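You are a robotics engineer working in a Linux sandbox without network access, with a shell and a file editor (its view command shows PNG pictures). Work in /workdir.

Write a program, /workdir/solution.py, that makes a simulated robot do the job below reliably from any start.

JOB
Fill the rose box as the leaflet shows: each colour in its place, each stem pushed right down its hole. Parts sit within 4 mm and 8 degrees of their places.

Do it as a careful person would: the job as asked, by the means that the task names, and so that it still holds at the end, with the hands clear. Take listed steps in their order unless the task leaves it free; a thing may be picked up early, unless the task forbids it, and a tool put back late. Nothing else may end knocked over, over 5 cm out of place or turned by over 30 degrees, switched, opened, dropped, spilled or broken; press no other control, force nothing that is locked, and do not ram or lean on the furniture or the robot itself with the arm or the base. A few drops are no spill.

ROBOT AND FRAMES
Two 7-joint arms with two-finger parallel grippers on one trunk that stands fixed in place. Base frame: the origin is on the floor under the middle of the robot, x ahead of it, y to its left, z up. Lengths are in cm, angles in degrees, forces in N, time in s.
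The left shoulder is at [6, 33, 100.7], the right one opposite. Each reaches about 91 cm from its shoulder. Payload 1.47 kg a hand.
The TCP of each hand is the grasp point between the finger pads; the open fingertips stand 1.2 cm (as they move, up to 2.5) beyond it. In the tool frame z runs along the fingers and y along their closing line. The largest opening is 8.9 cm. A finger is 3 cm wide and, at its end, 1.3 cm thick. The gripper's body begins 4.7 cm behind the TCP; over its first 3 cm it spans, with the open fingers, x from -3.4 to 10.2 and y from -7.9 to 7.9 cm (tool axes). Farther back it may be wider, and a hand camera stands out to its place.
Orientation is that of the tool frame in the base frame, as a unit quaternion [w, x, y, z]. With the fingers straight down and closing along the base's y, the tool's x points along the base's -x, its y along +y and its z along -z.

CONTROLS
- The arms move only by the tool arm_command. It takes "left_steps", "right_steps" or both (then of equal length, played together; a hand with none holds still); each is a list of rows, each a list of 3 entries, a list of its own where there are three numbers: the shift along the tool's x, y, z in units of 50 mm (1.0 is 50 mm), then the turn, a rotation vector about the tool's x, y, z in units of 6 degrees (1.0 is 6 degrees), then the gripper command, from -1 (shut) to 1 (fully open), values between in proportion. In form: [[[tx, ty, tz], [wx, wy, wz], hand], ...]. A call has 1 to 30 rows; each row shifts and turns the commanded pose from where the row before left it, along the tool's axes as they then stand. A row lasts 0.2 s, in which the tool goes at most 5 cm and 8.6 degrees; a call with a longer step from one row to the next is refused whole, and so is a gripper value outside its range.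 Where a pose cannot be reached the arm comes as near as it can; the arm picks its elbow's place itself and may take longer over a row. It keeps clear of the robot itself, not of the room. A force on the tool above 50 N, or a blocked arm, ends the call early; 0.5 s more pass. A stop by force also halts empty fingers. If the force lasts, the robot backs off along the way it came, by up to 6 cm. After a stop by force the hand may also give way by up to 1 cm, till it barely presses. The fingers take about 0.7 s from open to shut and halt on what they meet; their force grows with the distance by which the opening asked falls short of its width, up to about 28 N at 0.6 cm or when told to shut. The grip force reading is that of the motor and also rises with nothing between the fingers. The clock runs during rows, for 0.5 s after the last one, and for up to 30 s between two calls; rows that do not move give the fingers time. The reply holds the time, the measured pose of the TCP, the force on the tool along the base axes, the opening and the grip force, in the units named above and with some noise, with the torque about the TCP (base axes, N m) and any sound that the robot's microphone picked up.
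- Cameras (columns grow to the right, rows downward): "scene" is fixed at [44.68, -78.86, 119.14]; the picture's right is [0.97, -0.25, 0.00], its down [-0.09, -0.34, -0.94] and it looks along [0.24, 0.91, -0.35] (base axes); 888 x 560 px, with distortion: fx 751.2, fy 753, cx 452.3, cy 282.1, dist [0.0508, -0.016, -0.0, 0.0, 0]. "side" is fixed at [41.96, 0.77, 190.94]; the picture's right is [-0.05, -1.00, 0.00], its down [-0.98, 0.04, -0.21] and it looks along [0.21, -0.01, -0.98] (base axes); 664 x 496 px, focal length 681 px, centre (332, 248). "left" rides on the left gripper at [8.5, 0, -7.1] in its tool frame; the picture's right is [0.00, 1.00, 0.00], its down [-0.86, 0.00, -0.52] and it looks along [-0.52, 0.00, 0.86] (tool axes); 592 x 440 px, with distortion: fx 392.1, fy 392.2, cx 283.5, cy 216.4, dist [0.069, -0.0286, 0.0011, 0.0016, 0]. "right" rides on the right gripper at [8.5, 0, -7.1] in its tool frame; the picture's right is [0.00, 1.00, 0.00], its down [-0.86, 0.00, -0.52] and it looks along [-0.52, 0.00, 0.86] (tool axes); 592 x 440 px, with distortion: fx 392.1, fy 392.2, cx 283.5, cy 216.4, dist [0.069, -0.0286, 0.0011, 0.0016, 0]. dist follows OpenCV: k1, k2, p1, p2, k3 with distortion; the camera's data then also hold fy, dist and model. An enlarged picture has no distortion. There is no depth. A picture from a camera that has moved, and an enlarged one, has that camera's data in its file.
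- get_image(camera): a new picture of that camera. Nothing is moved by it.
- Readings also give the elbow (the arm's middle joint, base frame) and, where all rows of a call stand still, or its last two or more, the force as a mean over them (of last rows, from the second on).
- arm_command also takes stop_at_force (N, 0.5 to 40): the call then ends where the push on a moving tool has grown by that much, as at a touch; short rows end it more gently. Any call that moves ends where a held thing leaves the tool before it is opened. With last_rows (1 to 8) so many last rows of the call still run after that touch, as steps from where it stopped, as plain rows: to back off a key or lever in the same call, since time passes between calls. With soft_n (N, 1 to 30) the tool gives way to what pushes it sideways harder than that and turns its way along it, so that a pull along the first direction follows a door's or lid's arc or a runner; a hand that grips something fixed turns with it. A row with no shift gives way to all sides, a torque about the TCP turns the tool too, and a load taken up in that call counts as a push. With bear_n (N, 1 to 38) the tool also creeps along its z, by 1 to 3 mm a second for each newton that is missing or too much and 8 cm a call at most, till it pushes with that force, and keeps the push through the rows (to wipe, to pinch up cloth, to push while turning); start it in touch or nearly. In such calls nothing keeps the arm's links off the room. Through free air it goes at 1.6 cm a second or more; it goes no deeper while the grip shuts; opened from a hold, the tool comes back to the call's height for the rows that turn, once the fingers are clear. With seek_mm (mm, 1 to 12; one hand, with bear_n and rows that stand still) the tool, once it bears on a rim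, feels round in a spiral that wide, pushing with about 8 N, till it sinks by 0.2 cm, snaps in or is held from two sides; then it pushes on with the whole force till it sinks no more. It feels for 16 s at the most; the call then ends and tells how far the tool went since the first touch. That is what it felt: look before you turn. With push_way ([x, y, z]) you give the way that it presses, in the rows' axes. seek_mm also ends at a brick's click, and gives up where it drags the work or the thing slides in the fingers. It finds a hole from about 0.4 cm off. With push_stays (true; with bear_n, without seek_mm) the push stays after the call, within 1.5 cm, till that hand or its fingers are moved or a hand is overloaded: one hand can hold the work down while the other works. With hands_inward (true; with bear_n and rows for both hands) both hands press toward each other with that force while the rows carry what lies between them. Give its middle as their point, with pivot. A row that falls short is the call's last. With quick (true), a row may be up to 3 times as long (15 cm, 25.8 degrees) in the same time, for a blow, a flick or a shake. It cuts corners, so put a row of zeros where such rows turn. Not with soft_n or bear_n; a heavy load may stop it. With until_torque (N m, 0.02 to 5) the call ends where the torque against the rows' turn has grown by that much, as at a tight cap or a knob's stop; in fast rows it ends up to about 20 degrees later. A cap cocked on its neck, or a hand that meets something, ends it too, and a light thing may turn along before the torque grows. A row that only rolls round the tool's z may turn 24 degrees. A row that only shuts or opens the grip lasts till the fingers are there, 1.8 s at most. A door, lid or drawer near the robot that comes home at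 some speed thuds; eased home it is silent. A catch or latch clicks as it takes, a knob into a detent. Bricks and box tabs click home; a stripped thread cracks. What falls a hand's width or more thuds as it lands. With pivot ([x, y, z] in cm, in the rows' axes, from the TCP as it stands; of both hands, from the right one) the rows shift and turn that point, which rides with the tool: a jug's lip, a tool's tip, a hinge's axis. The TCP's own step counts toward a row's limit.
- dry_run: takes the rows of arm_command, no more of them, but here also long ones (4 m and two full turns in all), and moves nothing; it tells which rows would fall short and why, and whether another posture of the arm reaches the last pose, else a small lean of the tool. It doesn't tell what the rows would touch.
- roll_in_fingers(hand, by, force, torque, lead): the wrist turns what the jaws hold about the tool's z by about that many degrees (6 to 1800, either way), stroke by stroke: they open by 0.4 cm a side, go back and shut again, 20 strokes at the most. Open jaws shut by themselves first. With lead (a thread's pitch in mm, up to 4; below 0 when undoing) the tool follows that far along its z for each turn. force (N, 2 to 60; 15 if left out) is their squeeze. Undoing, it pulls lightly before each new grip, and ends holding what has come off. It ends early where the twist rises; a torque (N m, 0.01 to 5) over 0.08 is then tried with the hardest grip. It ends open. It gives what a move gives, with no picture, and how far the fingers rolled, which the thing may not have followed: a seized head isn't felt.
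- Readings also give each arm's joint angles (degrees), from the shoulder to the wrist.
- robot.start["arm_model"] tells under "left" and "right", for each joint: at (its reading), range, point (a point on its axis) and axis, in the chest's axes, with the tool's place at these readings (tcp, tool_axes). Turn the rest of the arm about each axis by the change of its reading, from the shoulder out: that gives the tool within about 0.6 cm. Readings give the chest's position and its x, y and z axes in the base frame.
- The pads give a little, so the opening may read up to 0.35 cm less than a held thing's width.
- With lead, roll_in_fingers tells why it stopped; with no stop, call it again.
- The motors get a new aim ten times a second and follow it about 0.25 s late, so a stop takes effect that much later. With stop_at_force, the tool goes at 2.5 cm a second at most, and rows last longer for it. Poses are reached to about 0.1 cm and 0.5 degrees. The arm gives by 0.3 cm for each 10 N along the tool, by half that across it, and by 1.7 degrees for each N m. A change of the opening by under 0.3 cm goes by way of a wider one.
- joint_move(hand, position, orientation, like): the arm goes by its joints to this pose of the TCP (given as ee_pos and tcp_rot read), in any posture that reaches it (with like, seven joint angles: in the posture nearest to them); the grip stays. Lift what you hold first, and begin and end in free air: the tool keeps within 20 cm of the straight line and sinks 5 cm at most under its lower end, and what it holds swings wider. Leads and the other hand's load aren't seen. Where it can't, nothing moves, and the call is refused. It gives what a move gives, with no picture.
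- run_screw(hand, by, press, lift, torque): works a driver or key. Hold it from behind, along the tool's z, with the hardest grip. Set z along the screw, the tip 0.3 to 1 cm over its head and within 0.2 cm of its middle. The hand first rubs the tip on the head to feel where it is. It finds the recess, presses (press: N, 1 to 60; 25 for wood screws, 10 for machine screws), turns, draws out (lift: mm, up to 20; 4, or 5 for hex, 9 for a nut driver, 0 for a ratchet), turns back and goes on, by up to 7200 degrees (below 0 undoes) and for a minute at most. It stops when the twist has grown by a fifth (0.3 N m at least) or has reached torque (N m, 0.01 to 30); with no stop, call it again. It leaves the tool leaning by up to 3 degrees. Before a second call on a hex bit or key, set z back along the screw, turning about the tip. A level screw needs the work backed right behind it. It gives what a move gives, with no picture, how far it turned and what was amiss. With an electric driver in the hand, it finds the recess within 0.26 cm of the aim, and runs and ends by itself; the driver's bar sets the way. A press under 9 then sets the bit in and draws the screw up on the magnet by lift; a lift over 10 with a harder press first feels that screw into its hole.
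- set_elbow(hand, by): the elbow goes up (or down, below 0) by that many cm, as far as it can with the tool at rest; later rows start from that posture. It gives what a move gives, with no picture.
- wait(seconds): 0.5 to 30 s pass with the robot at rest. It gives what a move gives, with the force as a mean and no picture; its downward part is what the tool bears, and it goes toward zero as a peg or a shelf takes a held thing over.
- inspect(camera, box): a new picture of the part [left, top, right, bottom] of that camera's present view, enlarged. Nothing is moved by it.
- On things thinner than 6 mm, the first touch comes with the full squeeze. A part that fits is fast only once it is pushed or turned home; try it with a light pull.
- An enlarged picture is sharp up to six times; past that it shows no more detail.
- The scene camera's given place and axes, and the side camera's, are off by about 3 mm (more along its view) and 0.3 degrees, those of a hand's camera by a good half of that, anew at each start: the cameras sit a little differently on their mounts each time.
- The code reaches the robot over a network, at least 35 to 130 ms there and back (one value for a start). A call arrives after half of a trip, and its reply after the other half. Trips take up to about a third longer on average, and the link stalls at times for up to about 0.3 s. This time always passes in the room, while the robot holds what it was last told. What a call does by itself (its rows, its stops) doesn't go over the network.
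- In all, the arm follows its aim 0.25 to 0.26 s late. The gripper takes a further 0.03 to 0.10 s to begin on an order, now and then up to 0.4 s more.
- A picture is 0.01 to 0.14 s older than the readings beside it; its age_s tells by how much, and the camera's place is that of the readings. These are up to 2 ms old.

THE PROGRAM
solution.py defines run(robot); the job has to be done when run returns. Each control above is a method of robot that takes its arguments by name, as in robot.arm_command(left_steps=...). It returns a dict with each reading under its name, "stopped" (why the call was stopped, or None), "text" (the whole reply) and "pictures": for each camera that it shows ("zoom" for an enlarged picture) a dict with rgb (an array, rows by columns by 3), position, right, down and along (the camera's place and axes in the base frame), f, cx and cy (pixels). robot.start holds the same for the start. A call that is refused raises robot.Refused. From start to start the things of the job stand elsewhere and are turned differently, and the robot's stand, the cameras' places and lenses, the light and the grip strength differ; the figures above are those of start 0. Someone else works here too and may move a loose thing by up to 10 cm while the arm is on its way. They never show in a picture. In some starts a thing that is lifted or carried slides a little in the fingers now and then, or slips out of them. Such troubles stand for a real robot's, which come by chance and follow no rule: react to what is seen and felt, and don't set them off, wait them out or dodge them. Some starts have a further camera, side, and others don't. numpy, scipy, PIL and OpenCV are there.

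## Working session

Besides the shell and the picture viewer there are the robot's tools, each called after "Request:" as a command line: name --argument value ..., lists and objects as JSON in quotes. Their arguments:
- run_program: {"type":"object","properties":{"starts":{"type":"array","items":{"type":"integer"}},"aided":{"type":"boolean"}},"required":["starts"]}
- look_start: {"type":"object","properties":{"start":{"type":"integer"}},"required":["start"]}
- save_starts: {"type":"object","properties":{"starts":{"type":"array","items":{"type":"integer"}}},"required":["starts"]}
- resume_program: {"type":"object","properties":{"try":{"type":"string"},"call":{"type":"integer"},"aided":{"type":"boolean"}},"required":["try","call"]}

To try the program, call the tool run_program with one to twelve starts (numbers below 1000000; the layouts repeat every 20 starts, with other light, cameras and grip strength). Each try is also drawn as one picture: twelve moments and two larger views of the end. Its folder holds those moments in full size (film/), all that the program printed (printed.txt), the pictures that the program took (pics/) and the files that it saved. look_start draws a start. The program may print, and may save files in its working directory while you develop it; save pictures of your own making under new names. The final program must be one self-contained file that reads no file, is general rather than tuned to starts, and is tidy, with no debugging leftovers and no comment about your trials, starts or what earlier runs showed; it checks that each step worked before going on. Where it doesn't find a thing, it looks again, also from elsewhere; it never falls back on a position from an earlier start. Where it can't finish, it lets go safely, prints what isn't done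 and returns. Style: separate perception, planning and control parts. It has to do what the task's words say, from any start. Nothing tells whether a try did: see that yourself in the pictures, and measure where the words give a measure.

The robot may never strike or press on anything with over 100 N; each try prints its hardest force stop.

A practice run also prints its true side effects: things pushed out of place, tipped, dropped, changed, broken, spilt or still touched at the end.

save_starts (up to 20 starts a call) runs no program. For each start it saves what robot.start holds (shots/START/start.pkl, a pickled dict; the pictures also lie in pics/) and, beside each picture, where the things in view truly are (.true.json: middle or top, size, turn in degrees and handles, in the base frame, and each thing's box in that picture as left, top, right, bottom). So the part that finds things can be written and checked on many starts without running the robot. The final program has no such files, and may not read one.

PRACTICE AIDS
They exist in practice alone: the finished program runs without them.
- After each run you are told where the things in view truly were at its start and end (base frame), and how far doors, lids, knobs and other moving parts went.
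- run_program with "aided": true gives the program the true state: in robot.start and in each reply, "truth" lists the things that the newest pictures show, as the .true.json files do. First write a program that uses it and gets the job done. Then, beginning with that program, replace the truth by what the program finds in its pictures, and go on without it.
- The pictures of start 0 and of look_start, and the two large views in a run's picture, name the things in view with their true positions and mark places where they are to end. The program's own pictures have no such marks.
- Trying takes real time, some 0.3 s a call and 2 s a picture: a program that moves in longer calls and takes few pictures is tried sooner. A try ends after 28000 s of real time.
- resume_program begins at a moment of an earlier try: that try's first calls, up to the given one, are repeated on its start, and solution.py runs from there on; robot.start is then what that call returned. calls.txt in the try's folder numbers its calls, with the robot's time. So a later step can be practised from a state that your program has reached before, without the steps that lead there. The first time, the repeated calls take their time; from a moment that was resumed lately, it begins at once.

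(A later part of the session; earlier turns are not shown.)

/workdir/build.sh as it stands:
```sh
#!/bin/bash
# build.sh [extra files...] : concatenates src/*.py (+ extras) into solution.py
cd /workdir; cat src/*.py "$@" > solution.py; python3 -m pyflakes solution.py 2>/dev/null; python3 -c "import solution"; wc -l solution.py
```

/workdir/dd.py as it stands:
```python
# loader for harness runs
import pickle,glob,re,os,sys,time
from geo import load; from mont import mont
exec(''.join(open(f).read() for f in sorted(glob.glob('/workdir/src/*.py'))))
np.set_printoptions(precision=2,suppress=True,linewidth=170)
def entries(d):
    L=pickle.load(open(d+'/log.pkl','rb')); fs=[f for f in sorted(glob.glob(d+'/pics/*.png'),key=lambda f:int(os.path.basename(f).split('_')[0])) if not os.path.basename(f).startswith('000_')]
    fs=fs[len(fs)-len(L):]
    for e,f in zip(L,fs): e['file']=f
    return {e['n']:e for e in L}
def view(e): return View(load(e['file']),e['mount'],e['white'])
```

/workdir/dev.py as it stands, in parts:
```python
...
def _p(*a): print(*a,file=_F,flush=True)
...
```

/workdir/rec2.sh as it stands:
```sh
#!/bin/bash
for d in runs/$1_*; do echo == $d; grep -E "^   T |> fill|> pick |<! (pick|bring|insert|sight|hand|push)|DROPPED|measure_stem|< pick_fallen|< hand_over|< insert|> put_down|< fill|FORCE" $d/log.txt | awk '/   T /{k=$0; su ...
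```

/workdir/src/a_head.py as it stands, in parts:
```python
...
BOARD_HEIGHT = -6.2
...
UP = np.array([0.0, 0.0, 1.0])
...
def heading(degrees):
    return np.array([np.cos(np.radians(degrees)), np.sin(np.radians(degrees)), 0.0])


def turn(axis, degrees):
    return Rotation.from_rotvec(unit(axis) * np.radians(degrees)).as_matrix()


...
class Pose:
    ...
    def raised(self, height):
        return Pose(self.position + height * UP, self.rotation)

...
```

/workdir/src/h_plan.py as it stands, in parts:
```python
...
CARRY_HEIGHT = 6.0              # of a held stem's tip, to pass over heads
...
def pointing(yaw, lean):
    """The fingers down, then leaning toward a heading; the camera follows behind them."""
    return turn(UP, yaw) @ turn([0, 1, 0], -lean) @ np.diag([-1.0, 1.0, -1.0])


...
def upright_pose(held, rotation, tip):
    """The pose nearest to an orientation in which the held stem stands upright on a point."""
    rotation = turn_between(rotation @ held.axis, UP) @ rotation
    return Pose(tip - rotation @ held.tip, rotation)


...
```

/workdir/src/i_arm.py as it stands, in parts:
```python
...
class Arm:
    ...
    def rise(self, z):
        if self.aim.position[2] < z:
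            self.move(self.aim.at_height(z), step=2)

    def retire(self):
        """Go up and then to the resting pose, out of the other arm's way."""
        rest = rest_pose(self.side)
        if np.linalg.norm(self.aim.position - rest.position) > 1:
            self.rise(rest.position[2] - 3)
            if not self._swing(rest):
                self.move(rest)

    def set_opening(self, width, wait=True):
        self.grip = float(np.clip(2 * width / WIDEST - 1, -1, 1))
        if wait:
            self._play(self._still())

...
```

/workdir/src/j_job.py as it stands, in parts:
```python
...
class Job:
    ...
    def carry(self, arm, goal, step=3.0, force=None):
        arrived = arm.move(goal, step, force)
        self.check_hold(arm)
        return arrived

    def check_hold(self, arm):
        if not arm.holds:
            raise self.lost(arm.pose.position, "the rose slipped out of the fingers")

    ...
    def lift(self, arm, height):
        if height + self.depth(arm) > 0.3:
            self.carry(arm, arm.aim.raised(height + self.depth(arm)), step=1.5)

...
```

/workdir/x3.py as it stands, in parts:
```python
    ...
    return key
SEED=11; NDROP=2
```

```bash
cd /workdir; cat > x12.py <<'EOF'

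# roses deliberately toppled flat into the gap, whole job
_D={'rng':None,'todo':None}
def _topple(job,arm,x,way):
    b=job.scene.box
    job.lift(arm,CARRY_HEIGHT)
    tip=b.middle+turn(UP,b.yaw)@[x,arm.side*15.85,CARRY_HEIGHT]
    p=upright_pose(arm.held,pointing(-arm.side*90+b.yaw,15),tip)
    rot=turn(heading(b.yaw+90),way*14)@p.rotation
    p=Pose(tip-rot@arm.held.tip,rot); job.carry(arm,p)
    job.carry(arm,p.raised(-CARRY_HEIGHT+BOARD_HEIGHT+0.2),force=4)
    arm.set_opening(8); arm.rise(98); arm.set_opening(0)
_bring=Job.bring_over
def _bring2(self,arm,number):
    if _D['rng'] is None:
        _D['rng']=np.random.default_rng(int(abs(arm.robot.start['left_ee_pos'][0])*1000)+SEED)
        _D['todo']={int(_D['rng'].choice([1,0,5,4])),int(_D['rng'].choice([2,3,6,7]))}
    if number in _D['todo']:
        _D['todo'].discard(number); r=_D['rng']
        way=r.choice([1,-1]); x=-way*r.uniform(2,7)
        self.arms[-arm.side].retire()
        _topple(self,arm,x,way); _p('DROPPED'); print('drop',number+1,round(x,1),way); self.check_hold(arm)
    _bring(self,arm,number)
Job.bring_over=_bring2
SEED=0
EOF
./build.sh dev.py x12.py
```

```text
1730 solution.py
```

Request:
run_program --starts '[1,2,3,4]' --aided true

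```text
start 1: the program ran to its end; ended at 848 s after 596 calls; force stops 0; side effects: none; picture: runs/037_start1/film.png
truly, at the start (base frame, cm): rose box middle [69.5, 0.4, 78.3], turned -90.0 degrees; red rose middle [65.4, -27.1, 79.7], turned -90.0 degrees; pink rose middle [65.7, 20.4, 79.7], turned -90.0 degrees; white rose middle [73.7, 20.3, 79.7], turned -90.0 degrees; pink rose middle [73.4, -19.7, 79.7], turned -90.0 degrees; pink rose middle [73.7, 27.8, 79.7], turned -90.0 degrees; white rose middle [65.4, -19.6, 79.7], turned -90.0 degrees; pink rose middle [73.4, -27.2, 79.7], turned -90.0 degrees; red rose middle [65.7, 27.9, 79.7], turned -90.0 degrees; flower stand middle [69.7, 24.1, 77.5], turned -90.0 degrees
truly, at the end (base frame, cm): rose box middle [69.6, 0.4, 78.3], turned -90.0 degrees; red rose middle [66.4, -9.1, 80.5], turned -93.0 degrees; pink rose middle [72.9, 3.6, 80.5], turned -89.0 degrees; white rose middle [66.4, 3.6, 80.5], turned -90.0 degrees; pink rose middle [72.8, -9.1, 80.5], turned -91.0 degrees; pink rose middle [66.4, 10.1, 80.5], turned -90.0 degrees; white rose middle [72.8, -2.7, 80.5], turned -93.0 degrees; pink rose middle [66.4, -2.8, 80.5], turned -90.0 degrees; red rose middle [72.9, 10.0, 80.5], turned -93.0 degrees; flower stand middle [69.4, -23.4, 77.5], turned -90.0 degrees; flower stand middle [69.7, 24.1, 77.5], turned -90.0 degrees
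drop 1 3.1 -1
Hole 1: the rose slipped out of the fingers.
Hole 1: the fallen rose is out of the fingers' reach.
Hole 1: the red rose is no longer where it stood.
Hole 1: the fallen rose is out of the fingers' reach.
Hole 1: the red rose is no longer where it stood.
Hole 1: the fallen rose is out of the fingers' reach.
drop 4 2.3 -1
Hole 4: the rose slipped out of the fingers.
Hole 4: the fallen rose had to be brought closer first.
Hole 8: the fallen rose is out of the fingers' reach.
Hole 1: the fallen rose had to be brought closer first.
Hole 1: the other hand did not get the rose.
The box is filled.

start 2: the program ran to its end; ended at 606 s after 450 calls; force stops 0; side effects: none; picture: runs/037_start2/film.png
truly, at the start (base frame, cm): rose box middle [66.6, 0.0, 78.3], turned -89.0 degrees; red rose middle [63.1, -27.6, 79.7], turned -89.0 degrees; pink rose middle [62.2, 19.9, 79.7], turned -89.0 degrees; white rose middle [70.2, 20.1, 79.7], turned -89.0 degrees; pink rose middle [71.0, -19.9, 79.7], turned -89.0 degrees; pink rose middle [70.0, 27.6, 79.7], turned -89.0 degrees; white rose middle [63.0, -20.1, 79.7], turned -89.0 degrees; pink rose middle [71.1, -27.4, 79.7], turned -89.0 degrees; red rose middle [62.0, 27.4, 79.7], turned -89.0 degrees
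truly, at the end (base frame, cm): rose box middle [66.6, 0.1, 78.3], turned -89.0 degrees; red rose middle [63.5, -9.6, 80.5], turned -89.0 degrees; pink rose middle [69.7, 3.3, 80.5], turned 54.0 degrees; white rose middle [63.2, 3.2, 80.5], turned -87.0 degrees; pink rose middle [70.0, -9.5, 80.5], turned -89.0 degrees; pink rose middle [63.1, 9.6, 80.5], turned -91.0 degrees; white rose middle [69.8, -3.1, 80.5], turned -89.0 degrees; pink rose middle [63.4, -3.2, 80.5], turned -6.0 degrees; red rose middle [69.6, 9.8, 80.5], turned -89.0 degrees; flower stand middle [66.1, 23.7, 77.5], turned -89.0 degrees; flower stand middle [67.0, -23.8, 77.5], turned -89.0 degrees; rose box project board middle [66.6, 0.0, 74.4], turned -89.0 degrees
Hole 2: the rose slipped out of the fingers.
Hole 2: the rose slipped out of the fingers.
drop 7 -5.3 1
Hole 7: the rose slipped out of the fingers.
drop 5 -4.8 1
Hole 5: the rose slipped out of the fingers.
The box is filled.

start 3: the program ran to its end; ended at 708 s after 501 calls; force stops 0; side effects: none; picture: runs/037_start3/film.png
truly, at the start (base frame, cm): rose box middle [65.7, 0.1, 78.3], turned -90.0 degrees; red rose middle [61.9, -27.4, 79.7], turned -90.0 degrees; pink rose middle [61.6, 20.1, 79.7], turned -90.0 degrees; white rose middle [69.6, 20.2, 79.7], turned -90.0 degrees; pink rose middle [69.8, -19.8, 79.7], turned -90.0 degrees; pink rose middle [69.6, 27.7, 79.7], turned -90.0 degrees; white rose middle [61.8, -19.9, 79.7], turned -90.0 degrees; pink rose middle [69.9, -27.3, 79.7], turned -90.0 degrees; red rose middle [61.6, 27.6, 79.7], turned -90.0 degrees
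truly, at the end (base frame, cm): rose box middle [65.8, 0.2, 78.3], turned -90.0 degrees; red rose middle [62.6, -9.5, 80.5], turned -90.0 degrees; pink rose middle [69.0, 3.4, 80.5], turned -90.0 degrees; white rose middle [62.6, 3.4, 80.5], turned 132.0 degrees; pink rose middle [69.0, -9.4, 80.5], turned 10.0 degrees; pink rose middle [62.6, 9.7, 80.5], turned -89.0 degrees; white rose middle [69.0, -3.0, 80.5], turned -90.0 degrees; pink rose middle [62.6, -3.1, 80.5], turned -90.0 degrees; red rose middle [68.9, 9.7, 80.5], turned -89.0 degrees; flower stand middle [65.6, 23.9, 77.5], turned -90.0 degrees; flower stand middle [65.9, -23.6, 77.5], turned -90.0 degrees; rose box project board middle [65.7, 0.1, 74.4], turned -90.0 degrees
drop 4 -2.1 1
Hole 4: the rose slipped out of the fingers.
Hole 4: the fallen rose had to be brought closer first.
drop 6 -3.9 1
Hole 6: the rose slipped out of the fingers.
Hole 6: the fallen rose had to be brought closer first.
The box is filled.

start 4: the program ran to its end; ended at 536 s after 398 calls; force stops 0; side effects: none; picture: runs/037_start4/film.png
truly, at the start (base frame, cm): rose box middle [67.4, -1.1, 78.3], turned -90.0 degrees; red rose middle [63.3, -28.6, 79.7], turned -90.0 degrees; pink rose middle [63.5, 18.9, 79.7], turned -90.0 degrees; white rose middle [71.5, 18.9, 79.7], turned -90.0 degrees; pink rose middle [71.3, -21.1, 79.7], turned -90.0 degrees; pink rose middle [71.5, 26.4, 79.7], turned -90.0 degrees; white rose middle [63.3, -21.1, 79.7], turned -90.0 degrees; pink rose middle [71.3, -28.6, 79.7], turned -90.0 degrees; red rose middle [63.5, 26.4, 79.7], turned -90.0 degrees; flower stand middle [67.5, 22.7, 77.5], turned -90.0 degrees; rose box project board middle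 [67.4, -1.1, 74.4], turned -90.0 degrees
truly, at the end (base frame, cm): rose box middle [67.5, -1.1, 78.3], turned -90.0 degrees; red rose middle [64.3, -10.6, 80.5], turned -90.0 degrees; pink rose middle [70.7, 2.1, 80.5], turned -89.0 degrees; white rose middle [64.3, 2.1, 80.5], turned -87.0 degrees; pink rose middle [70.7, -10.7, 80.5], turned -90.0 degrees; pink rose middle [64.3, 8.5, 80.5], turned -90.0 degrees; white rose middle [70.7, -4.3, 80.5], turned -90.0 degrees; pink rose middle [64.3, -4.3, 80.5], turned -92.0 degrees; red rose middle [70.7, 8.4, 80.5], turned -172.0 degrees; flower stand middle [67.3, -24.9, 77.5], turned -90.0 degrees; flower stand middle [67.5, 22.6, 77.5], turned -90.0 degrees; rose box project board middle [67.4, -1.1, 74.4], turned -90.0 degrees
drop 1 -3.2 1
Hole 1: the rose slipped out of the fingers.
drop 7 6.4 -1
Hole 7: the rose slipped out of the fingers.
Hole 7: the fallen rose had to be brought closer first.
The box is filled.
```

```bash
cd /workdir; d=runs/037_start1; grep -n -E "^   T |> fill|> pick|<! |DROPPED|< pick_fallen|< hand_over|> hand_over|> put_down|< fill|FORCE|< choose_rose|< search_lost|laying_pose|REFUSED" $d/log.txt | awk '/   T /{k=$0; sub(/.*   T [0-9]+ /,"",k); if(k==p) next; p=k} {print}' | sed 's/ op .* FORCE/ FORCE/' | cut -c1-170 | head -150
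```

```text
31:> fill [1]
33:< choose_rose pink[65.75 20.28 82.67]
34:> pick [pink[65.75 20.28 82.67] 1]
59:40 l arm_c 51.8 [72.95, 3.55, 85.18] F [0.1, -1.1, -0.2] FORCE
69:< fill True
70:> fill [0]
72:< choose_rose red[65.89 28.03 82.67]
73:> pick [red[65.89 28.03 82.67] 0]
91:DROPPED
92:<! bring_over Trouble('the rose slipped out of the fingers')
100:   T 65 [('r', [69.5, 16.0, 76.6], -104.0, 83)]
114:< search_lost Stem[73.83 15.72 75.79][-55.3   5. ]z0.25
115:> pick_fallen [Stem[73.83 15.72 75.79][-55.3   5. ]z0.25 <generator object setting_grips at 0x7f83455e42c0>]
117:> pick_fallen [Stem[73.83 15.74 75.18][-55.3   5. ]z0.25 <generator object lifting_grips at 0x7f83351bece0>]
118:<! bring_closer Trouble("the fallen rose is out of the fingers' reach")
119:<! recover Trouble("the fallen rose is out of the fingers' reach")
140:< choose_rose red[ 65.56 -27.19  82.67]
141:> pick [red[ 65.56 -27.19  82.67] 0]
190:< choose_rose red[66.33 -9.1  83.47]
191:> pick [red[66.33 -9.1  83.47] 0]
240:< choose_rose red[63.99 17.4  81.77]
241:> pick [red[63.99 17.4  81.77] 0]
246:<! pick Trouble('the red rose is no longer where it stood')
272:< search_lost Stem[74.   15.74 75.78][-56.   4.]z0.20
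273:> pick_fallen [Stem[74.   15.74 75.78][-56.   4.]z0.20 <generator object setting_grips at 0x7f83455e42c0>]
275:> pick_fallen [Stem[74.   15.87 75.55][-56.   4.]z0.20 <generator object lifting_grips at 0x7f83351bece0>]
276:<! bring_closer Trouble("the fallen rose is out of the fingers' reach")
277:<! recover Trouble("the fallen rose is out of the fingers' reach")
298:< choose_rose red[64.18 17.65 81.77]
299:> pick [red[64.18 17.65 81.77] 0]
304:<! pick Trouble('the red rose is no longer where it stood')
330:< search_lost Stem[73.82 15.71 75.82][-55.6   4.9]z0.23
331:> pick_fallen [Stem[73.82 15.71 75.82][-55.6   4.9]z0.23 <generator object setting_grips at 0x7f83455e42c0>]
333:> pick_fallen [Stem[73.82 15.75 75.31][-55.6   4.9]z0.23 <generator object lifting_grips at 0x7f83351bece0>]
334:<! bring_closer Trouble("the fallen rose is out of the fingers' reach")
335:<! recover Trouble("the fallen rose is out of the fingers' reach")
340:< fill False
341:> fill [2]
343:< choose_rose white[ 65.46 -19.47  82.67]
344:> pick [white[ 65.46 -19.47  82.67] 2]
375:223 r arm_c 269.5 [72.94, -2.67, 85.16] F [0.3, -0.1, 1.0] FORCE
386:< fill True
387:> fill [3]
389:< choose_rose pink[ 73.43 -19.62  82.67]
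390:> pick [pink[ 73.43 -19.62  82.67] 3]
410:DROPPED
411:<! bring_over Trouble('the rose slipped out of the fingers')
419:   T 247 [('p', [68.6, -15.4, 76.6], -81.0, 83), ('r', [69.5, 16.0, 76.6], -104.0, 83)]
433:< search_lost Stem[ 73.06 -15.12  75.64][-55.9  -1.7]z0.21
434:> pick_fallen [Stem[ 73.06 -15.12  75.64][-55.9  -1.7]z0.21 <generator object setting_grips at 0x7f83455e42c0>]
436:> pick_fallen [Stem[ 73.06 -15.14  75.41][-55.9  -1.7]z0.21 <generator object lifting_grips at 0x7f83351bece0>]
446:< pick_fallen right
447:   ~ laying_pose [-1] -> Pose[ 67.55 -41.52  78.1 ]
448:> put_down [right]
451:269 r arm_c 351.5 [67.6, -41.53, 78.12] F [-0.1, 0.1, 1.1] FORCE
455:<! recover Trouble('the fallen rose had to be brought closer first')
464:   T 276 [('p', [68.2, -43.6, 75.8], -154.0, 83), ('r', [69.5, 16.0, 76.6], -104.0, 83)]
478:< search_lost Stem[ 69.31 -47.75  75.3 ][-13.5  55.5]z0.07
479:> pick_fallen [Stem[ 69.31 -47.75  75.3 ][-13.5  55.5]z0.07 <generator object setting_grips at 0x7f83455e42c0>]
489:< pick_fallen right
490:> hand_over [right]
501:< hand_over left
510:   T 310 [('r', [69.5, 16.0, 76.6], -104.0, 83)]
534:< choose_rose pink[72.73 -9.07 83.47]
535:> pick [pink[72.73 -9.07 83.47] 3]
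548:333 r arm_c 449.6 [72.89, -9.03, 85.19] F [-0.6, -0.9, 0.8] FORCE
560:< fill True
561:> fill [6]
563:< choose_rose pink[ 73.56 -27.22  82.67]
564:> pick [pink[ 73.56 -27.22  82.67] 6]
595:357 r arm_c 478.4 [66.41, -2.7, 85.22] F [-1.7, -0.4, 1.7] FORCE
606:< fill True
607:> fill [7]
628:< search_lost Stem[73.98 15.7  75.76][-56.    4.5]z0.19
629:> pick_fallen [Stem[73.98 15.7  75.76][-56.    4.5]z0.19 <generator object setting_grips at 0x7f83455e42c0>]
631:> pick_fallen [Stem[73.98 15.76 75.57][-56.    4.5]z0.19 <generator object lifting_grips at 0x7f83351bfbc0>]
632:<! bring_closer Trouble("the fallen rose is out of the fingers' reach")
633:<! recover Trouble("the fallen rose is out of the fingers' reach")
639:< choose_rose red[66.35 -9.05 83.47]
640:> pick [red[66.35 -9.05 83.47] 7]
654:387 r arm_c 519.1 [66.43, -9.03, 85.28] F [0.0, -0.2, 0.6] FORCE
665:< fill True
666:> fill [5]
668:< choose_rose white[73.68 20.44 82.67]
669:> pick [white[73.68 20.44 82.67] 5]
700:410 l arm_c 548.4 [66.44, 3.52, 85.18] F [0.2, 0.6, 1.8] FORCE
711:< fill True
712:> fill [4]
714:< choose_rose pink[73.77 27.89 82.67]
715:> pick [pink[73.77 27.89 82.67] 4]
746:433 l arm_c 576.5 [66.38, 10.04, 85.24] F [1.2, -0.2, 1.8] FORCE
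757:< fill True
758:> fill [0]
779:< search_lost Stem[73.88 15.64 75.73][-56.    4.9]z0.19
780:> pick_fallen [Stem[73.88 15.64 75.73][-56.    4.9]z0.19 <generator object setting_grips at 0x7f83455e42c0>]
782:> pick_fallen [Stem[73.88 15.77 75.59][-56.    4.9]z0.19 <generator object lifting_grips at 0x7f83351bece0>]
792:< pick_fallen left
793:   ~ laying_pose [1] -> Pose[67.64 42.47 78.15]
794:> put_down [left]
797:463 l arm_c 629.0 [67.52, 42.4, 78.15] F [0.1, 0.4, -0.1] FORCE
801:<! recover Trouble('the fallen rose had to be brought closer first')
810:   T 470 [('r', [68.6, 44.4, 75.8], -30.0, 83)]
824:< search_lost Stem[70.01 48.7  75.34][-17.6 -54.4]z0.06
825:> pick_fallen [Stem[70.01 48.7  75.34][-17.6 -54.4]z0.06 <generator object setting_grips at 0x7f83455e42c0>]
835:< pick_fallen left
836:> hand_over [left]
846:<! hand_over Trouble('the other hand did not get the rose')
847:<! recover Trouble('the other hand did not get the rose')
849:> put_down [left]
853:502 l arm_c 694.5 [69.43, 46.67, 83.86] F [1.9, 0.4, -0.5] FORCE
855:504 l arm_c 713.4 [69.05, 46.81, 77.32] F [0.1, -0.6, 1.4] FORCE
866:   T 511 [('r', [68.1, 43.4, 75.8], -29.0, 83)]
910:< search_lost Stem[69.45 47.8  75.25][-16.6 -54.4]z0.12
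911:> pick_fallen [Stem[69.45 47.8  75.25][-16.6 -54.4]z0.12 <generator object setting_grips at 0x7f83455e42c0>]
921:< pick_fallen left
922:> hand_over [left]
933:< hand_over right
959:< choose_rose red[72.87 10.09 83.47]
960:> pick [red[72.87 10.09 83.47] 0]
972:587 l arm_c 837.8 [72.95, 10.08, 85.19] F [0.8, 0.0, 1.7] FORCE
982:< fill True
```

View /workdir/runs/037_start1/film.png

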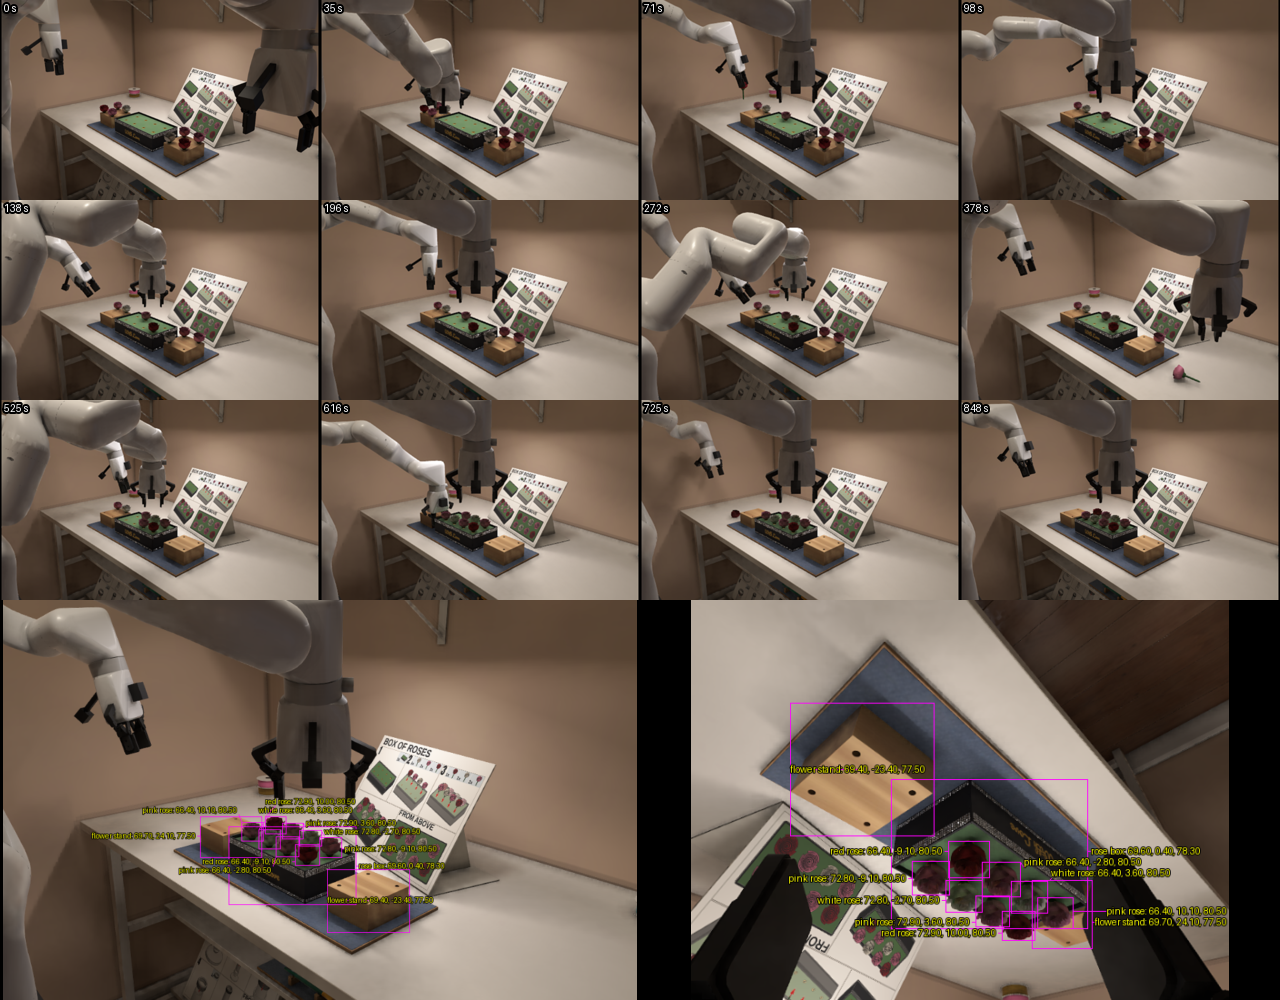

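```bash
cd /workdir; d=runs/037_start1; sed -n '824,866p;921,934p' $d/log.txt | cut -c1-220
```

```text
< search_lost Stem[70.01 48.7  75.34][-17.6 -54.4]z0.06
> pick_fallen [Stem[70.01 48.7  75.34][-17.6 -54.4]z0.06 <generator object setting_grips at 0x7f83455e42c0>]
481 l arm_c 651.2 [59.22, 60.19, 96.02] F [-0.9, -0.5, 0.2] op 2.38 0.1 j 77.7 
482 l arm_c 652.4 [59.26, 60.25, 99.94] F [0.0, 0.5, -0.1] op 2.38 0.0 j 79.4 
483 l joint 653.7 [69.34, 46.7, 99.98] F [-0.4, 0.2, 0.0] op 2.38 0.1 j [-11.1, 38.2, -1.9, 57.7, 1.1, 83.9, 59.1] 
484 l arm_c 660.3 [69.38, 46.7, 85.25] F [0.5, 0.3, 0.5] op 2.38 0.1 j 59.0 
485 l arm_c 662.7 [69.33, 46.67, 81.38] F [0.0, 0.0, 0.0] op 2.38 0.0 j 58.9 
486 l arm_c 665.3 [69.3, 46.62, 77.32] F [-0.7, 1.0, 0.5] op 2.38 0.0 j 58.8 
487 l arm_c 666.5 [69.29, 46.62, 77.32] F [0.1, 0.6, -0.1] op 0.59 27.4 j 58.8 
488 l arm_c 668.9 [69.38, 46.72, 89.24] F [-0.4, -0.8, -0.6] op 0.59 27.1 j 58.8 
489 l arm_c 670.5 [69.26, 46.74, 100.03] F [-0.6, -0.5, -0.8] op 0.59 26.8 j 58.9 
< pick_fallen left
> hand_over [left]
490 r arm_c 671.3 [50.01, -30.05, 102.97] F [-0.3, 0.2, 0.1] op 8.86 0.0 j 121.5 
491 l joint 674.0 [66.58, 2.22, 100.34] F [0.3, -0.2, -0.8] op 0.59 27.2 j [-13.7, 36.4, 36.4, 84.6, 42.4, 55.7, 82.0] 
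492 l arm_c 675.0 [66.58, 2.23, 100.33] F [0.6, -0.1, -0.6] op 0.59 27.0 j 82.0 
493 r joint 676.9 [66.59, -10.25, 109.32] F [-0.4, -0.1, -0.2] op 8.86 0.0 j [-12.0, 28.3, 21.4, 77.2, 48.6, 74.8, 83.3] 
494 r arm_c 678.0 [66.58, -6.93, 107.06] F [0.9, 0.0, 0.2] op 8.86 0.0 j 82.7 
495 r arm_c 680.8 [66.58, -2.56, 104.53] F [-0.5, 0.1, 0.0] op 8.86 0.1 j 82.8 
496 r arm_c 682.4 [66.58, -2.56, 104.54] F [0.1, 0.1, 0.2] op 0.0 21.0 j 82.8 
497 r arm_c 683.9 [66.57, -2.55, 104.54] F [-0.5, -0.6, 0.4] op 8.88 0.1 j 82.8 
498 r arm_c 685.2 [66.61, -10.19, 109.42] F [-0.4, 0.2, 0.0] op 8.88 0.0 j 83.4 
<! hand_over Trouble('the other hand did not get the rose')
<! recover Trouble('the other hand did not get the rose')
> free_hands []
> put_down [left]
499 r joint 687.1 [49.98, -30.07, 102.96] F [-0.3, -0.4, -0.5] op 8.88 0.1 j [-21.5, -16.1, 18.0, 125.5, 19.1, 61.3, 121.4] 
500 l joint 689.9 [69.35, 46.68, 100.04] F [-1.2, 1.0, 0.0] op 0.59 27.0 j [-12.8, 38.5, 1.1, 57.2, -0.7, 84.3, 60.3] 
501 l arm_c 691.2 [69.41, 46.58, 89.08] F [0.3, 0.4, -0.9] op 0.59 26.5 j 60.3 
502 l arm_c 694.5 [69.43, 46.67, 83.86] F [1.9, 0.4, -0.5] op 0.59 27.0 j 60.2 FORCE
503 l arm_c 710.2 [69.03, 46.81, 82.23] F [-0.2, -0.1, 0.2] op 0.59 26.7 j 60.7 stopped in row 1 (left hand): it sank and bears again, or is held from two sides; the commanded pose is now the measured one
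504 l arm_c 713.4 [69.05, 46.81, 77.32] F [0.1, -0.6, 1.4] op 0.52 26.3 j 60.5 FORCE
> let_go [left]
505 l arm_c 714.4 [69.04, 46.81, 77.3] F [0.0, -0.2, -0.8] op 2.4 0.0 j 60.5 
506 l arm_c 717.0 [69.13, 46.78, 94.15] F [0.3, 0.2, 0.4] op 2.4 0.1 j 60.4 
507 l arm_c 718.0 [69.15, 46.7, 95.92] F [0.1, -0.4, 0.2] op 2.4 0.1 j 60.5 
508 l arm_c 719.2 [69.15, 46.7, 95.93] F [-0.6, 0.2, -0.5] op 8.89 0.0 j 60.5 
509 r arm_c 720.0 [50.01, -29.99, 103.0] F [0.0, 1.0, 0.2] op 8.88 0.2 j 121.5 
> recover [0]
> search_lost [[69.05 46.81 77.32] red]
> look_for_fallen [Stem[69.05 46.81 85.97][-0. -0.]z-1.00 red]
510 l arm_c 723.2 [63.04, 50.86, 95.96] F [0.0, 0.0, -0.2] op 8.89 0.2 j 112.4 
   T 511 [('r', [68.1, 43.4, 75.8], -29.0, 83)]
< pick_fallen left
> hand_over [left]
553 r arm_c 786.9 [50.01, -30.0, 103.01] F [-0.9, 0.2, 0.5] op 8.88 0.0 j 122.3 
554 l joint 789.4 [66.74, 2.12, 100.2] F [0.2, -0.1, -0.8] op 0.6 27.0 j [-8.5, 35.2, 29.4, 83.1, 45.1, 58.0, 81.5] 
555 l arm_c 791.2 [66.66, 2.07, 100.29] F [0.0, -0.8, 0.4] op 0.6 27.4 j 81.6 
556 r joint 793.0 [66.68, -10.16, 109.62] F [-0.1, 0.0, 0.4] op 8.88 0.0 j [-9.7, 28.0, 18.7, 76.2, 48.7, 75.4, 84.1] 
557 r arm_c 794.1 [66.67, -6.84, 107.24] F [0.0, -0.5, 0.2] op 8.88 0.1 j 83.6 
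558 r arm_c 796.9 [66.65, -2.7, 104.48] F [0.7, -0.6, -0.1] op 8.88 0.0 j 83.3 
559 r arm_c 798.6 [66.66, -2.73, 104.48] F [-0.6, -0.5, 0.3] op 4.4 27.6 j 83.3 
560 l arm_c 799.6 [66.7, 2.03, 100.27] F [-0.2, 0.6, 0.5] op 2.4 0.0 j 81.6 
561 l arm_c 801.0 [66.71, 9.45, 105.24] F [-0.3, 0.3, 0.0] op 2.4 0.0 j 81.8 
562 l joint 802.9 [50.01, 30.04, 102.99] F [-0.2, 0.0, -0.2] op 2.4 0.1 j [-19.0, -15.8, 15.9, 125.3, 18.0, 61.3, 122.1] 
< hand_over right
563 r joint 804.8 [69.39, -11.9, 99.05] F [0.7, 0.4, -0.1] op 4.4 27.5 j [19.8, 21.8, -5.7, 93.5, 24.5, 43.0, 133.3] 
```

```bash
cd /workdir; sed -i 's/^SEED=11; NDROP=2/SEED=23; NDROP=2/' x3.py; ./build.sh dev.py x3.py
```

```text
1733 solution.py
```

Request:
run_program --starts '[5,6,7,8,9,10]' --aided true

```text
start 5: the program ran to its end; ended at 457 s after 360 calls; force stops 0; side effects: none; picture: runs/038_start5/film.png
truly, at the start (base frame, cm): rose box middle [67.2, 0.2, 78.3], turned -90.0 degrees; red rose middle [63.1, -27.3, 79.7], turned -90.0 degrees; pink rose middle [63.4, 20.2, 79.7], turned -90.0 degrees; white rose middle [71.4, 20.2, 79.7], turned -90.0 degrees; pink rose middle [71.1, -19.8, 79.7], turned -90.0 degrees; pink rose middle [71.4, 27.7, 79.7], turned -90.0 degrees; white rose middle [63.1, -19.8, 79.7], turned -90.0 degrees; pink rose middle [71.1, -27.3, 79.7], turned -90.0 degrees; red rose middle [63.4, 27.7, 79.7], turned -90.0 degrees; flower stand middle [67.4, 23.9, 77.5], turned -90.0 degrees
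truly, at the end (base frame, cm): rose box middle [67.3, 0.2, 78.3], turned -90.0 degrees; red rose middle [64.0, -9.4, 80.5], turned -90.0 degrees; pink rose middle [70.6, 3.4, 80.5], turned -90.0 degrees; white rose middle [64.2, 3.4, 80.5], turned -91.0 degrees; pink rose middle [70.5, -9.5, 80.5], turned -91.0 degrees; pink rose middle [64.2, 9.8, 80.5], turned -4.0 degrees; white rose middle [70.5, -3.1, 80.5], turned 166.0 degrees; pink rose middle [64.1, -3.0, 80.5], turned -91.0 degrees; red rose middle [70.6, 9.8, 80.5], turned -90.0 degrees; flower stand middle [67.1, -23.6, 77.5], turned -90.0 degrees; flower stand middle [67.4, 23.9, 77.5], turned -91.0 degrees; rose box project board middle [67.3, 0.2, 74.4], turned -90.0 degrees
drop 3 hover
Hole 3: the rose slipped out of the fingers.
drop 5 carry
Hole 5: the rose slipped out of the fingers.
Hole 5: the fallen rose had to be brought closer first.
The box is filled.

start 6: the program ran to its end; ended at 367 s after 304 calls; force stops 0; side effects: none; picture: runs/038_start6/film.png
truly, at the start (base frame, cm): rose box middle [64.8, 0.2, 78.3], turned -90.0 degrees; red rose middle [60.8, -27.3, 79.7], turned -90.0 degrees; pink rose middle [60.8, 20.2, 79.7], turned -90.0 degrees; white rose middle [68.8, 20.2, 79.7], turned -90.0 degrees; pink rose middle [68.8, -19.8, 79.7], turned -90.0 degrees; pink rose middle [68.8, 27.7, 79.7], turned -90.0 degrees; white rose middle [60.8, -19.8, 79.7], turned -90.0 degrees; pink rose middle [68.8, -27.3, 79.7], turned -90.0 degrees; red rose middle [60.8, 27.7, 79.7], turned -90.0 degrees
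truly, at the end (base frame, cm): rose box middle [64.8, 0.2, 78.3], turned -90.0 degrees; red rose middle [61.7, -9.4, 80.5], turned -90.0 degrees; pink rose middle [68.0, 3.4, 80.5], turned 52.0 degrees; white rose middle [61.5, 3.4, 80.5], turned -90.0 degrees; pink rose middle [68.1, -9.4, 80.5], turned -91.0 degrees; pink rose middle [61.6, 9.8, 80.5], turned -90.0 degrees; white rose middle [68.1, -3.1, 80.5], turned -91.0 degrees; pink rose middle [61.7, -3.0, 80.5], turned -90.0 degrees; red rose middle [68.0, 9.7, 80.5], turned -89.0 degrees; flower stand middle [64.5, -23.3, 77.5], turned -91.0 degrees; flower stand middle [64.8, 23.9, 77.5], turned -90.0 degrees; rose box project board middle [64.8, 0.2, 74.4], turned -90.0 degrees
drop 2 carry
Hole 2: the rose slipped out of the fingers.
drop 8 carry
Hole 8: the rose slipped out of the fingers.
The box is filled.

start 7: the program ran to its end; ended at 482 s after 373 calls; force stops 0; side effects: none; picture: runs/038_start7/film.png
truly, at the start (base frame, cm): rose box middle [67.9, -0.2, 78.3], turned -86.0 degrees; red rose middle [65.8, -27.9, 79.7], turned -86.0 degrees; pink rose middle [62.6, 19.5, 79.7], turned -86.0 degrees; white rose middle [70.6, 20.0, 79.7], turned -86.0 degrees; pink rose middle [73.3, -19.9, 79.7], turned -86.0 degrees; pink rose middle [70.1, 27.5, 79.7], turned -86.0 degrees; white rose middle [65.3, -20.4, 79.7], turned -86.0 degrees; pink rose middle [73.8, -27.4, 79.7], turned -86.0 degrees; red rose middle [62.1, 27.0, 79.7], turned -86.0 degrees; flower stand middle [66.3, 23.5, 77.5], turned -86.0 degrees; rose box project board middle [67.9, -0.2, 74.4], turned -86.0 degrees
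truly, at the end (base frame, cm): rose box middle [68.0, -0.2, 78.3], turned -86.0 degrees; red rose middle [65.5, -10.0, 80.5], turned -86.0 degrees; pink rose middle [71.0, 3.2, 80.5], turned -86.0 degrees; white rose middle [64.6, 2.7, 80.5], turned 55.0 degrees; pink rose middle [71.8, -9.6, 80.5], turned -86.0 degrees; pink rose middle [64.2, 9.2, 80.5], turned -86.0 degrees; white rose middle [71.5, -3.2, 80.5], turned -88.0 degrees; pink rose middle [65.0, -3.7, 80.5], turned -84.0 degrees; red rose middle [70.6, 9.5, 80.5], turned -171.0 degrees; flower stand middle [66.3, 23.5, 77.5], turned -86.0 degrees; flower stand middle [69.6, -23.9, 77.5], turned -86.0 degrees
drop 1 carry
Hole 1: the rose slipped out of the fingers.
drop 6 carry
Hole 6: the rose slipped out of the fingers.
Hole 6: the rose slipped out of the fingers.
Hole 6: the rose slipped out of the fingers.
The box is filled.

start 8: the program ran to its end; ended at 322 s after 282 calls; force stops 0; side effects: none; picture: runs/038_start8/film.png
truly, at the start (base frame, cm): rose box middle [67.1, -0.6, 78.3], turned -92.0 degrees; red rose middle [62.1, -28.0, 79.7], turned -92.0 degrees; pink rose middle [63.7, 19.5, 79.7], turned -92.0 degrees; white rose middle [71.7, 19.2, 79.7], turned -92.0 degrees; pink rose middle [70.4, -20.7, 79.7], turned -92.0 degrees; pink rose middle [72.0, 26.7, 79.7], turned -92.0 degrees; white rose middle [62.4, -20.5, 79.7], turned -92.0 degrees; pink rose middle [70.1, -28.2, 79.7], turned -92.0 degrees; red rose middle [64.0, 27.0, 79.7], turned -92.0 degrees
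truly, at the end (base frame, cm): rose box middle [67.1, -0.6, 78.3], turned -92.0 degrees; red rose middle [63.6, -10.1, 80.5], turned -93.0 degrees; pink rose middle [70.5, 2.5, 80.5], turned -92.0 degrees; white rose middle [64.0, 2.7, 80.5], turned -58.0 degrees; pink rose middle [70.0, -10.4, 80.5], turned -92.0 degrees; pink rose middle [64.2, 9.1, 80.5], turned -90.0 degrees; white rose middle [70.3, -3.9, 80.5], turned -92.0 degrees; pink rose middle [63.8, -3.6, 80.5], turned -92.0 degrees; red rose middle [70.7, 8.9, 80.5], turned -92.0 degrees; flower stand middle [66.2, -24.3, 77.5], turned -93.0 degrees; flower stand middle [67.9, 23.1, 77.5], turned -92.0 degrees; rose box project board middle [67.1, -0.6, 74.4], turned -92.0 degrees
drop 6 lift
Hole 6: the rose slipped out of the fingers.
drop 5 lift
Hole 5: the rose slipped out of the fingers.
The box is filled.

start 9: the program ran to its end; ended at 396 s after 352 calls; force stops 0; side effects: none; picture: runs/038_start9/film.png
truly, at the start (base frame, cm): rose box middle [70.5, 0.1, 78.3], turned -94.0 degrees; red rose middle [64.8, -27.1, 79.7], turned -94.0 degrees; pink rose middle [67.8, 20.3, 79.7], turned -94.0 degrees; white rose middle [75.8, 19.8, 79.7], turned -94.0 degrees; pink rose middle [73.2, -20.2, 79.7], turned -94.0 degrees; pink rose middle [76.3, 27.2, 79.7], turned -94.0 degrees; white rose middle [65.2, -19.6, 79.7], turned -94.0 degrees; pink rose middle [72.7, -27.6, 79.7], turned -94.0 degrees; red rose middle [68.3, 27.8, 79.7], turned -94.0 degrees; flower stand middle [72.0, 23.8, 77.5], turned -94.0 degrees
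truly, at the end (base frame, cm): rose box middle [70.6, 0.0, 78.3], turned -94.0 degrees; red rose middle [76.8, -18.0, 76.2], turned -29.0 degrees; pink rose middle [74.0, 3.1, 80.5], turned -94.0 degrees; white rose middle [67.6, 3.4, 80.5], turned -94.0 degrees; pink rose middle [73.2, -9.8, 80.5], turned -94.0 degrees; pink rose middle [67.9, 9.8, 80.5], turned -93.0 degrees; white rose middle [73.6, -3.4, 80.5], turned -94.0 degrees; pink rose middle [67.1, -3.0, 80.5], turned -93.0 degrees; red rose middle [74.4, 9.4, 80.5], turned -94.0 degrees; flower stand middle [68.9, -23.6, 77.5], turned -93.0 degrees; flower stand middle [72.1, 23.7, 77.5], turned -93.0 degrees
drop 4 carry
Hole 4: the rose slipped out of the fingers.
drop 8 hover
Hole 8: the rose slipped out of the fingers.
Hole 8: the fallen rose is out of the fingers' reach.
Hole 8: no red rose was found.
Hole 8: the fallen rose is out of the fingers' reach.
Hole 8: no red rose was found.
Not done: holes 8

start 10: the program ran to its end; ended at 635 s after 527 calls; force stops 0; side effects: none; picture: runs/038_start10/film.png
truly, at the start (base frame, cm): rose box middle [68.7, -0.4, 78.3], turned -94.0 degrees; red rose middle [62.7, -27.6, 79.7], turned -94.0 degrees; pink rose middle [66.2, 19.8, 79.7], turned -94.0 degrees; white rose middle [74.2, 19.2, 79.7], turned -94.0 degrees; pink rose middle [71.2, -20.7, 79.7], turned -94.0 degrees; pink rose middle [74.7, 26.7, 79.7], turned -94.0 degrees; white rose middle [63.2, -20.1, 79.7], turned -94.0 degrees; pink rose middle [70.6, -28.2, 79.7], turned -94.0 degrees; red rose middle [66.7, 27.3, 79.7], turned -94.0 degrees
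truly, at the end (base frame, cm): rose box middle [68.7, -0.5, 78.3], turned -94.0 degrees; red rose middle [64.9, -9.8, 80.5], turned -103.0 degrees; pink rose middle [72.2, 2.5, 80.5], turned -94.0 degrees; white rose middle [65.8, 3.0, 80.5], turned -92.0 degrees; pink rose middle [71.3, -10.3, 80.5], turned -94.0 degrees; pink rose middle [66.2, 9.3, 80.5], turned -94.0 degrees; white rose middle [71.7, -3.9, 80.5], turned -95.0 degrees; pink rose middle [65.3, -3.4, 80.5], turned -94.0 degrees; red rose middle [72.7, 8.9, 80.5], turned -94.0 degrees; flower stand middle [67.0, -24.1, 77.5], turned -94.0 degrees; flower stand middle [70.4, 23.2, 77.5], turned -94.0 degrees
drop 1 carry
Hole 1: the rose slipped out of the fingers.
Hole 1: the fallen rose is out of the fingers' reach.
drop 3 carry
Hole 3: the rose slipped out of the fingers.
Hole 8: the fallen rose is out of the fingers' reach.
The box is filled.
```

```bash
cd /workdir; d=runs/038_start9; grep -n -E "^   T |> fill|<! |DROPPED|< pick_fallen|> pick_fallen|< search_lost" $d/log.txt | awk '/   T /{k=$0; sub(/.*   T [0-9]+ /,"",k); if(k==p) next; p=k} {print}' | cut -c1-130 | tail -22; ls $d/film; d=runs/038_start10; grep -n -E "^   T |> fill|<! |DROPPED|< pick_fallen|> pick_fallen|< search_lost|head_spin" $d/log.txt | awk '/   T /{k=$0; sub(/.*   T [0-9]+ /,"",k); if(k==p) next; p=k} {print}' | cut -c1-130; cat t31.py | head -40
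```

```text
229:> fill [6]
267:> fill [7]
286:DROPPED
287:<! bring_over Trouble('the rose slipped out of the fingers')
299:   T 186 [('r', [76.7, -18.0, 76.2], -43.0, 74)]
344:< search_lost Stem[ 79.04 -21.6   74.8 ][-30.3  43.2]z0.39
345:> pick_fallen [Stem[ 79.04 -21.6   74.8 ][-30.3  43.2]z0.39 <generator object setting_grips at 0x7f5fb0bec2c0>]
347:> pick_fallen [Stem[ 79.02 -21.92  74.26][-30.3  43.2]z0.39 <generator object lifting_grips at 0x7f5fa0877bc0>]
365:<! bring_closer Trouble("the fallen rose is out of the fingers' reach")
366:<! recover Trouble("the fallen rose is out of the fingers' reach")
402:> fill [5]
437:   T 278 [('r', [76.7, -18.0, 76.2], -42.0, 74)]
448:> fill [4]
469:   T 293 [('r', [76.7, -18.0, 76.2], -41.0, 74)]
483:   T 301 [('r', [76.8, -18.0, 76.2], -30.0, 74)]
489:   T 304 [('r', [76.8, -18.0, 76.2], -29.0, 74)]
494:> fill [7]
515:< search_lost Stem[ 79.21 -21.66  74.77][-29.9  44.3]z0.36
516:> pick_fallen [Stem[ 79.21 -21.66  74.77][-29.9  44.3]z0.36 <generator object setting_grips at 0x7f5fb0bec2c0>]
518:> pick_fallen [Stem[ 79.18 -22.08  74.46][-29.9  44.3]z0.36 <generator object lifting_grips at 0x7f5fa0876ce0>]
528:<! bring_closer Trouble("the fallen rose is out of the fingers' reach")
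529:<! recover Trouble("the fallen rose is out of the fingers' reach")
00_0s.png
01_24s.png
02_48s.png
03_65s.png
04_91s.png
05_115s.png
06_148s.png
07_185s.png
08_230s.png
09_270s.png
10_336s.png
11_396s.png
32:> fill [1]
61:   ~ head_spin [View#31] -> 0
70:> fill [0]
86:DROPPED
88:<! bring_over Trouble('the rose slipped out of the fingers')
100:   T 63 [('r', [73.4, 15.3, 79.3], -135.0, 180)]
114:< search_lost Stem[73.45 15.27 83.67][-1.4 -1.6]z-1.00
115:> pick_fallen [Stem[73.45 15.27 83.67][-1.4 -1.6]z-1.00 <generator object setting_grips at 0x7f70ca9ec2c0>]
117:> pick_fallen [Stem[73.44 15.25 84.66][-1.4 -1.6]z-1.00 <generator object lifting_grips at 0x7f70ba63bbc0>]
118:<! bring_closer Trouble("the fallen rose is out of the fingers' reach")
119:<! recover Trouble("the fallen rose is out of the fingers' reach")
430:> fill [2]
448:DROPPED
450:<! bring_over Trouble('the rose slipped out of the fingers')
520:   ~ head_spin [View#259] -> -14
547:   ~ head_spin [View#259] -> -9
558:> fill [3]
594:   ~ head_spin [View#328] -> 0
604:> fill [6]
640:   ~ head_spin [View#351] -> 0
650:> fill [7]
671:< search_lost Stem[73.56 15.19 83.82][-3.5  0.6]z-1.00
672:> pick_fallen [Stem[73.56 15.19 83.82][-3.5  0.6]z-1.00 <generator object setting_grips at 0x7f70ca9ec2c0>]
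674:> pick_fallen [Stem[73.54 14.93 84.65][-3.5  0.6]z-1.00 <generator object lifting_grips at 0x7f70ba63ace0>]
675:<! bring_closer Trouble("the fallen rose is out of the fingers' reach")
676:<! recover Trouble("the fallen rose is out of the fingers' reach")
698:   ~ head_spin [View#390] -> 0
708:> fill [5]
744:   ~ head_spin [View#403] -> 0
754:> fill [4]
790:   ~ head_spin [View#426] -> 1
800:> fill [0]
821:< search_lost Stem[73.48 14.93 83.51][-1.   3.5]z-1.00
822:> pick_fallen [Stem[73.48 14.93 83.51][-1.   3.5]z-1.00 <generator object setting_grips at 0x7f70ca9ec2c0>]
831:< pick_fallen left
887:   ~ head_spin [View#53] -> 12
911:   ~ head_spin [View#53] -> 3
from dd import *
def scene_at(x,k):
    box=Box(np.array([x,0,81.]),0); sc=Scene(box,box); sc.open_holes=list(FILLING_ORDER[k:])
    sc.stock=[Head(np.array([x+a,s*(23.7+b),82.7]),'red') for s in(1,-1) for a in(4,-4) for b in(3.75,-3.75)]
    sc.note_stands(); sc.stock=sc.stock[1:4]+sc.stock[5:]
    return sc
def lying(x,y,h,bx):
    z=74.8 if abs(x-bx)<10.5 and abs(y)<31 else 74
    a=heading(h)*np.cos(np.radians(15))+UP*np.sin(np.radians(15))
    return Stem(np.array([x,y,z+2.2])-7.5*a,a)
def free(st,sc):
    P=st.point(np.linspace(0,9,10)); r=np.array([.3]*6+[2,2.3,2.3,1.5])
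    return not any(b.covers(p,h+q) for p,q in zip(P,r) for b,h in[(sc.box,BOX_HALF)]+[(s,STAND_HALF) for s in sc.stands])
if __name__=='__main__':
    bx=67; sc=scene_at(bx,2)
    t=time.time()
    for x in (52,56,78,81,84,87):
        row=[]
        for y in (0,8,16,24,32,40):
            S=[lying(x,y,h,bx) for h in range(0,360,45)]; S=[s for s in S if free(s,sc)]
            row.append('%d/%d'%(sum(bool(plan_fallen_grips(s,sc)) for s in S),len(S)))
        print(x,row)
    print(time.time()-t)
```

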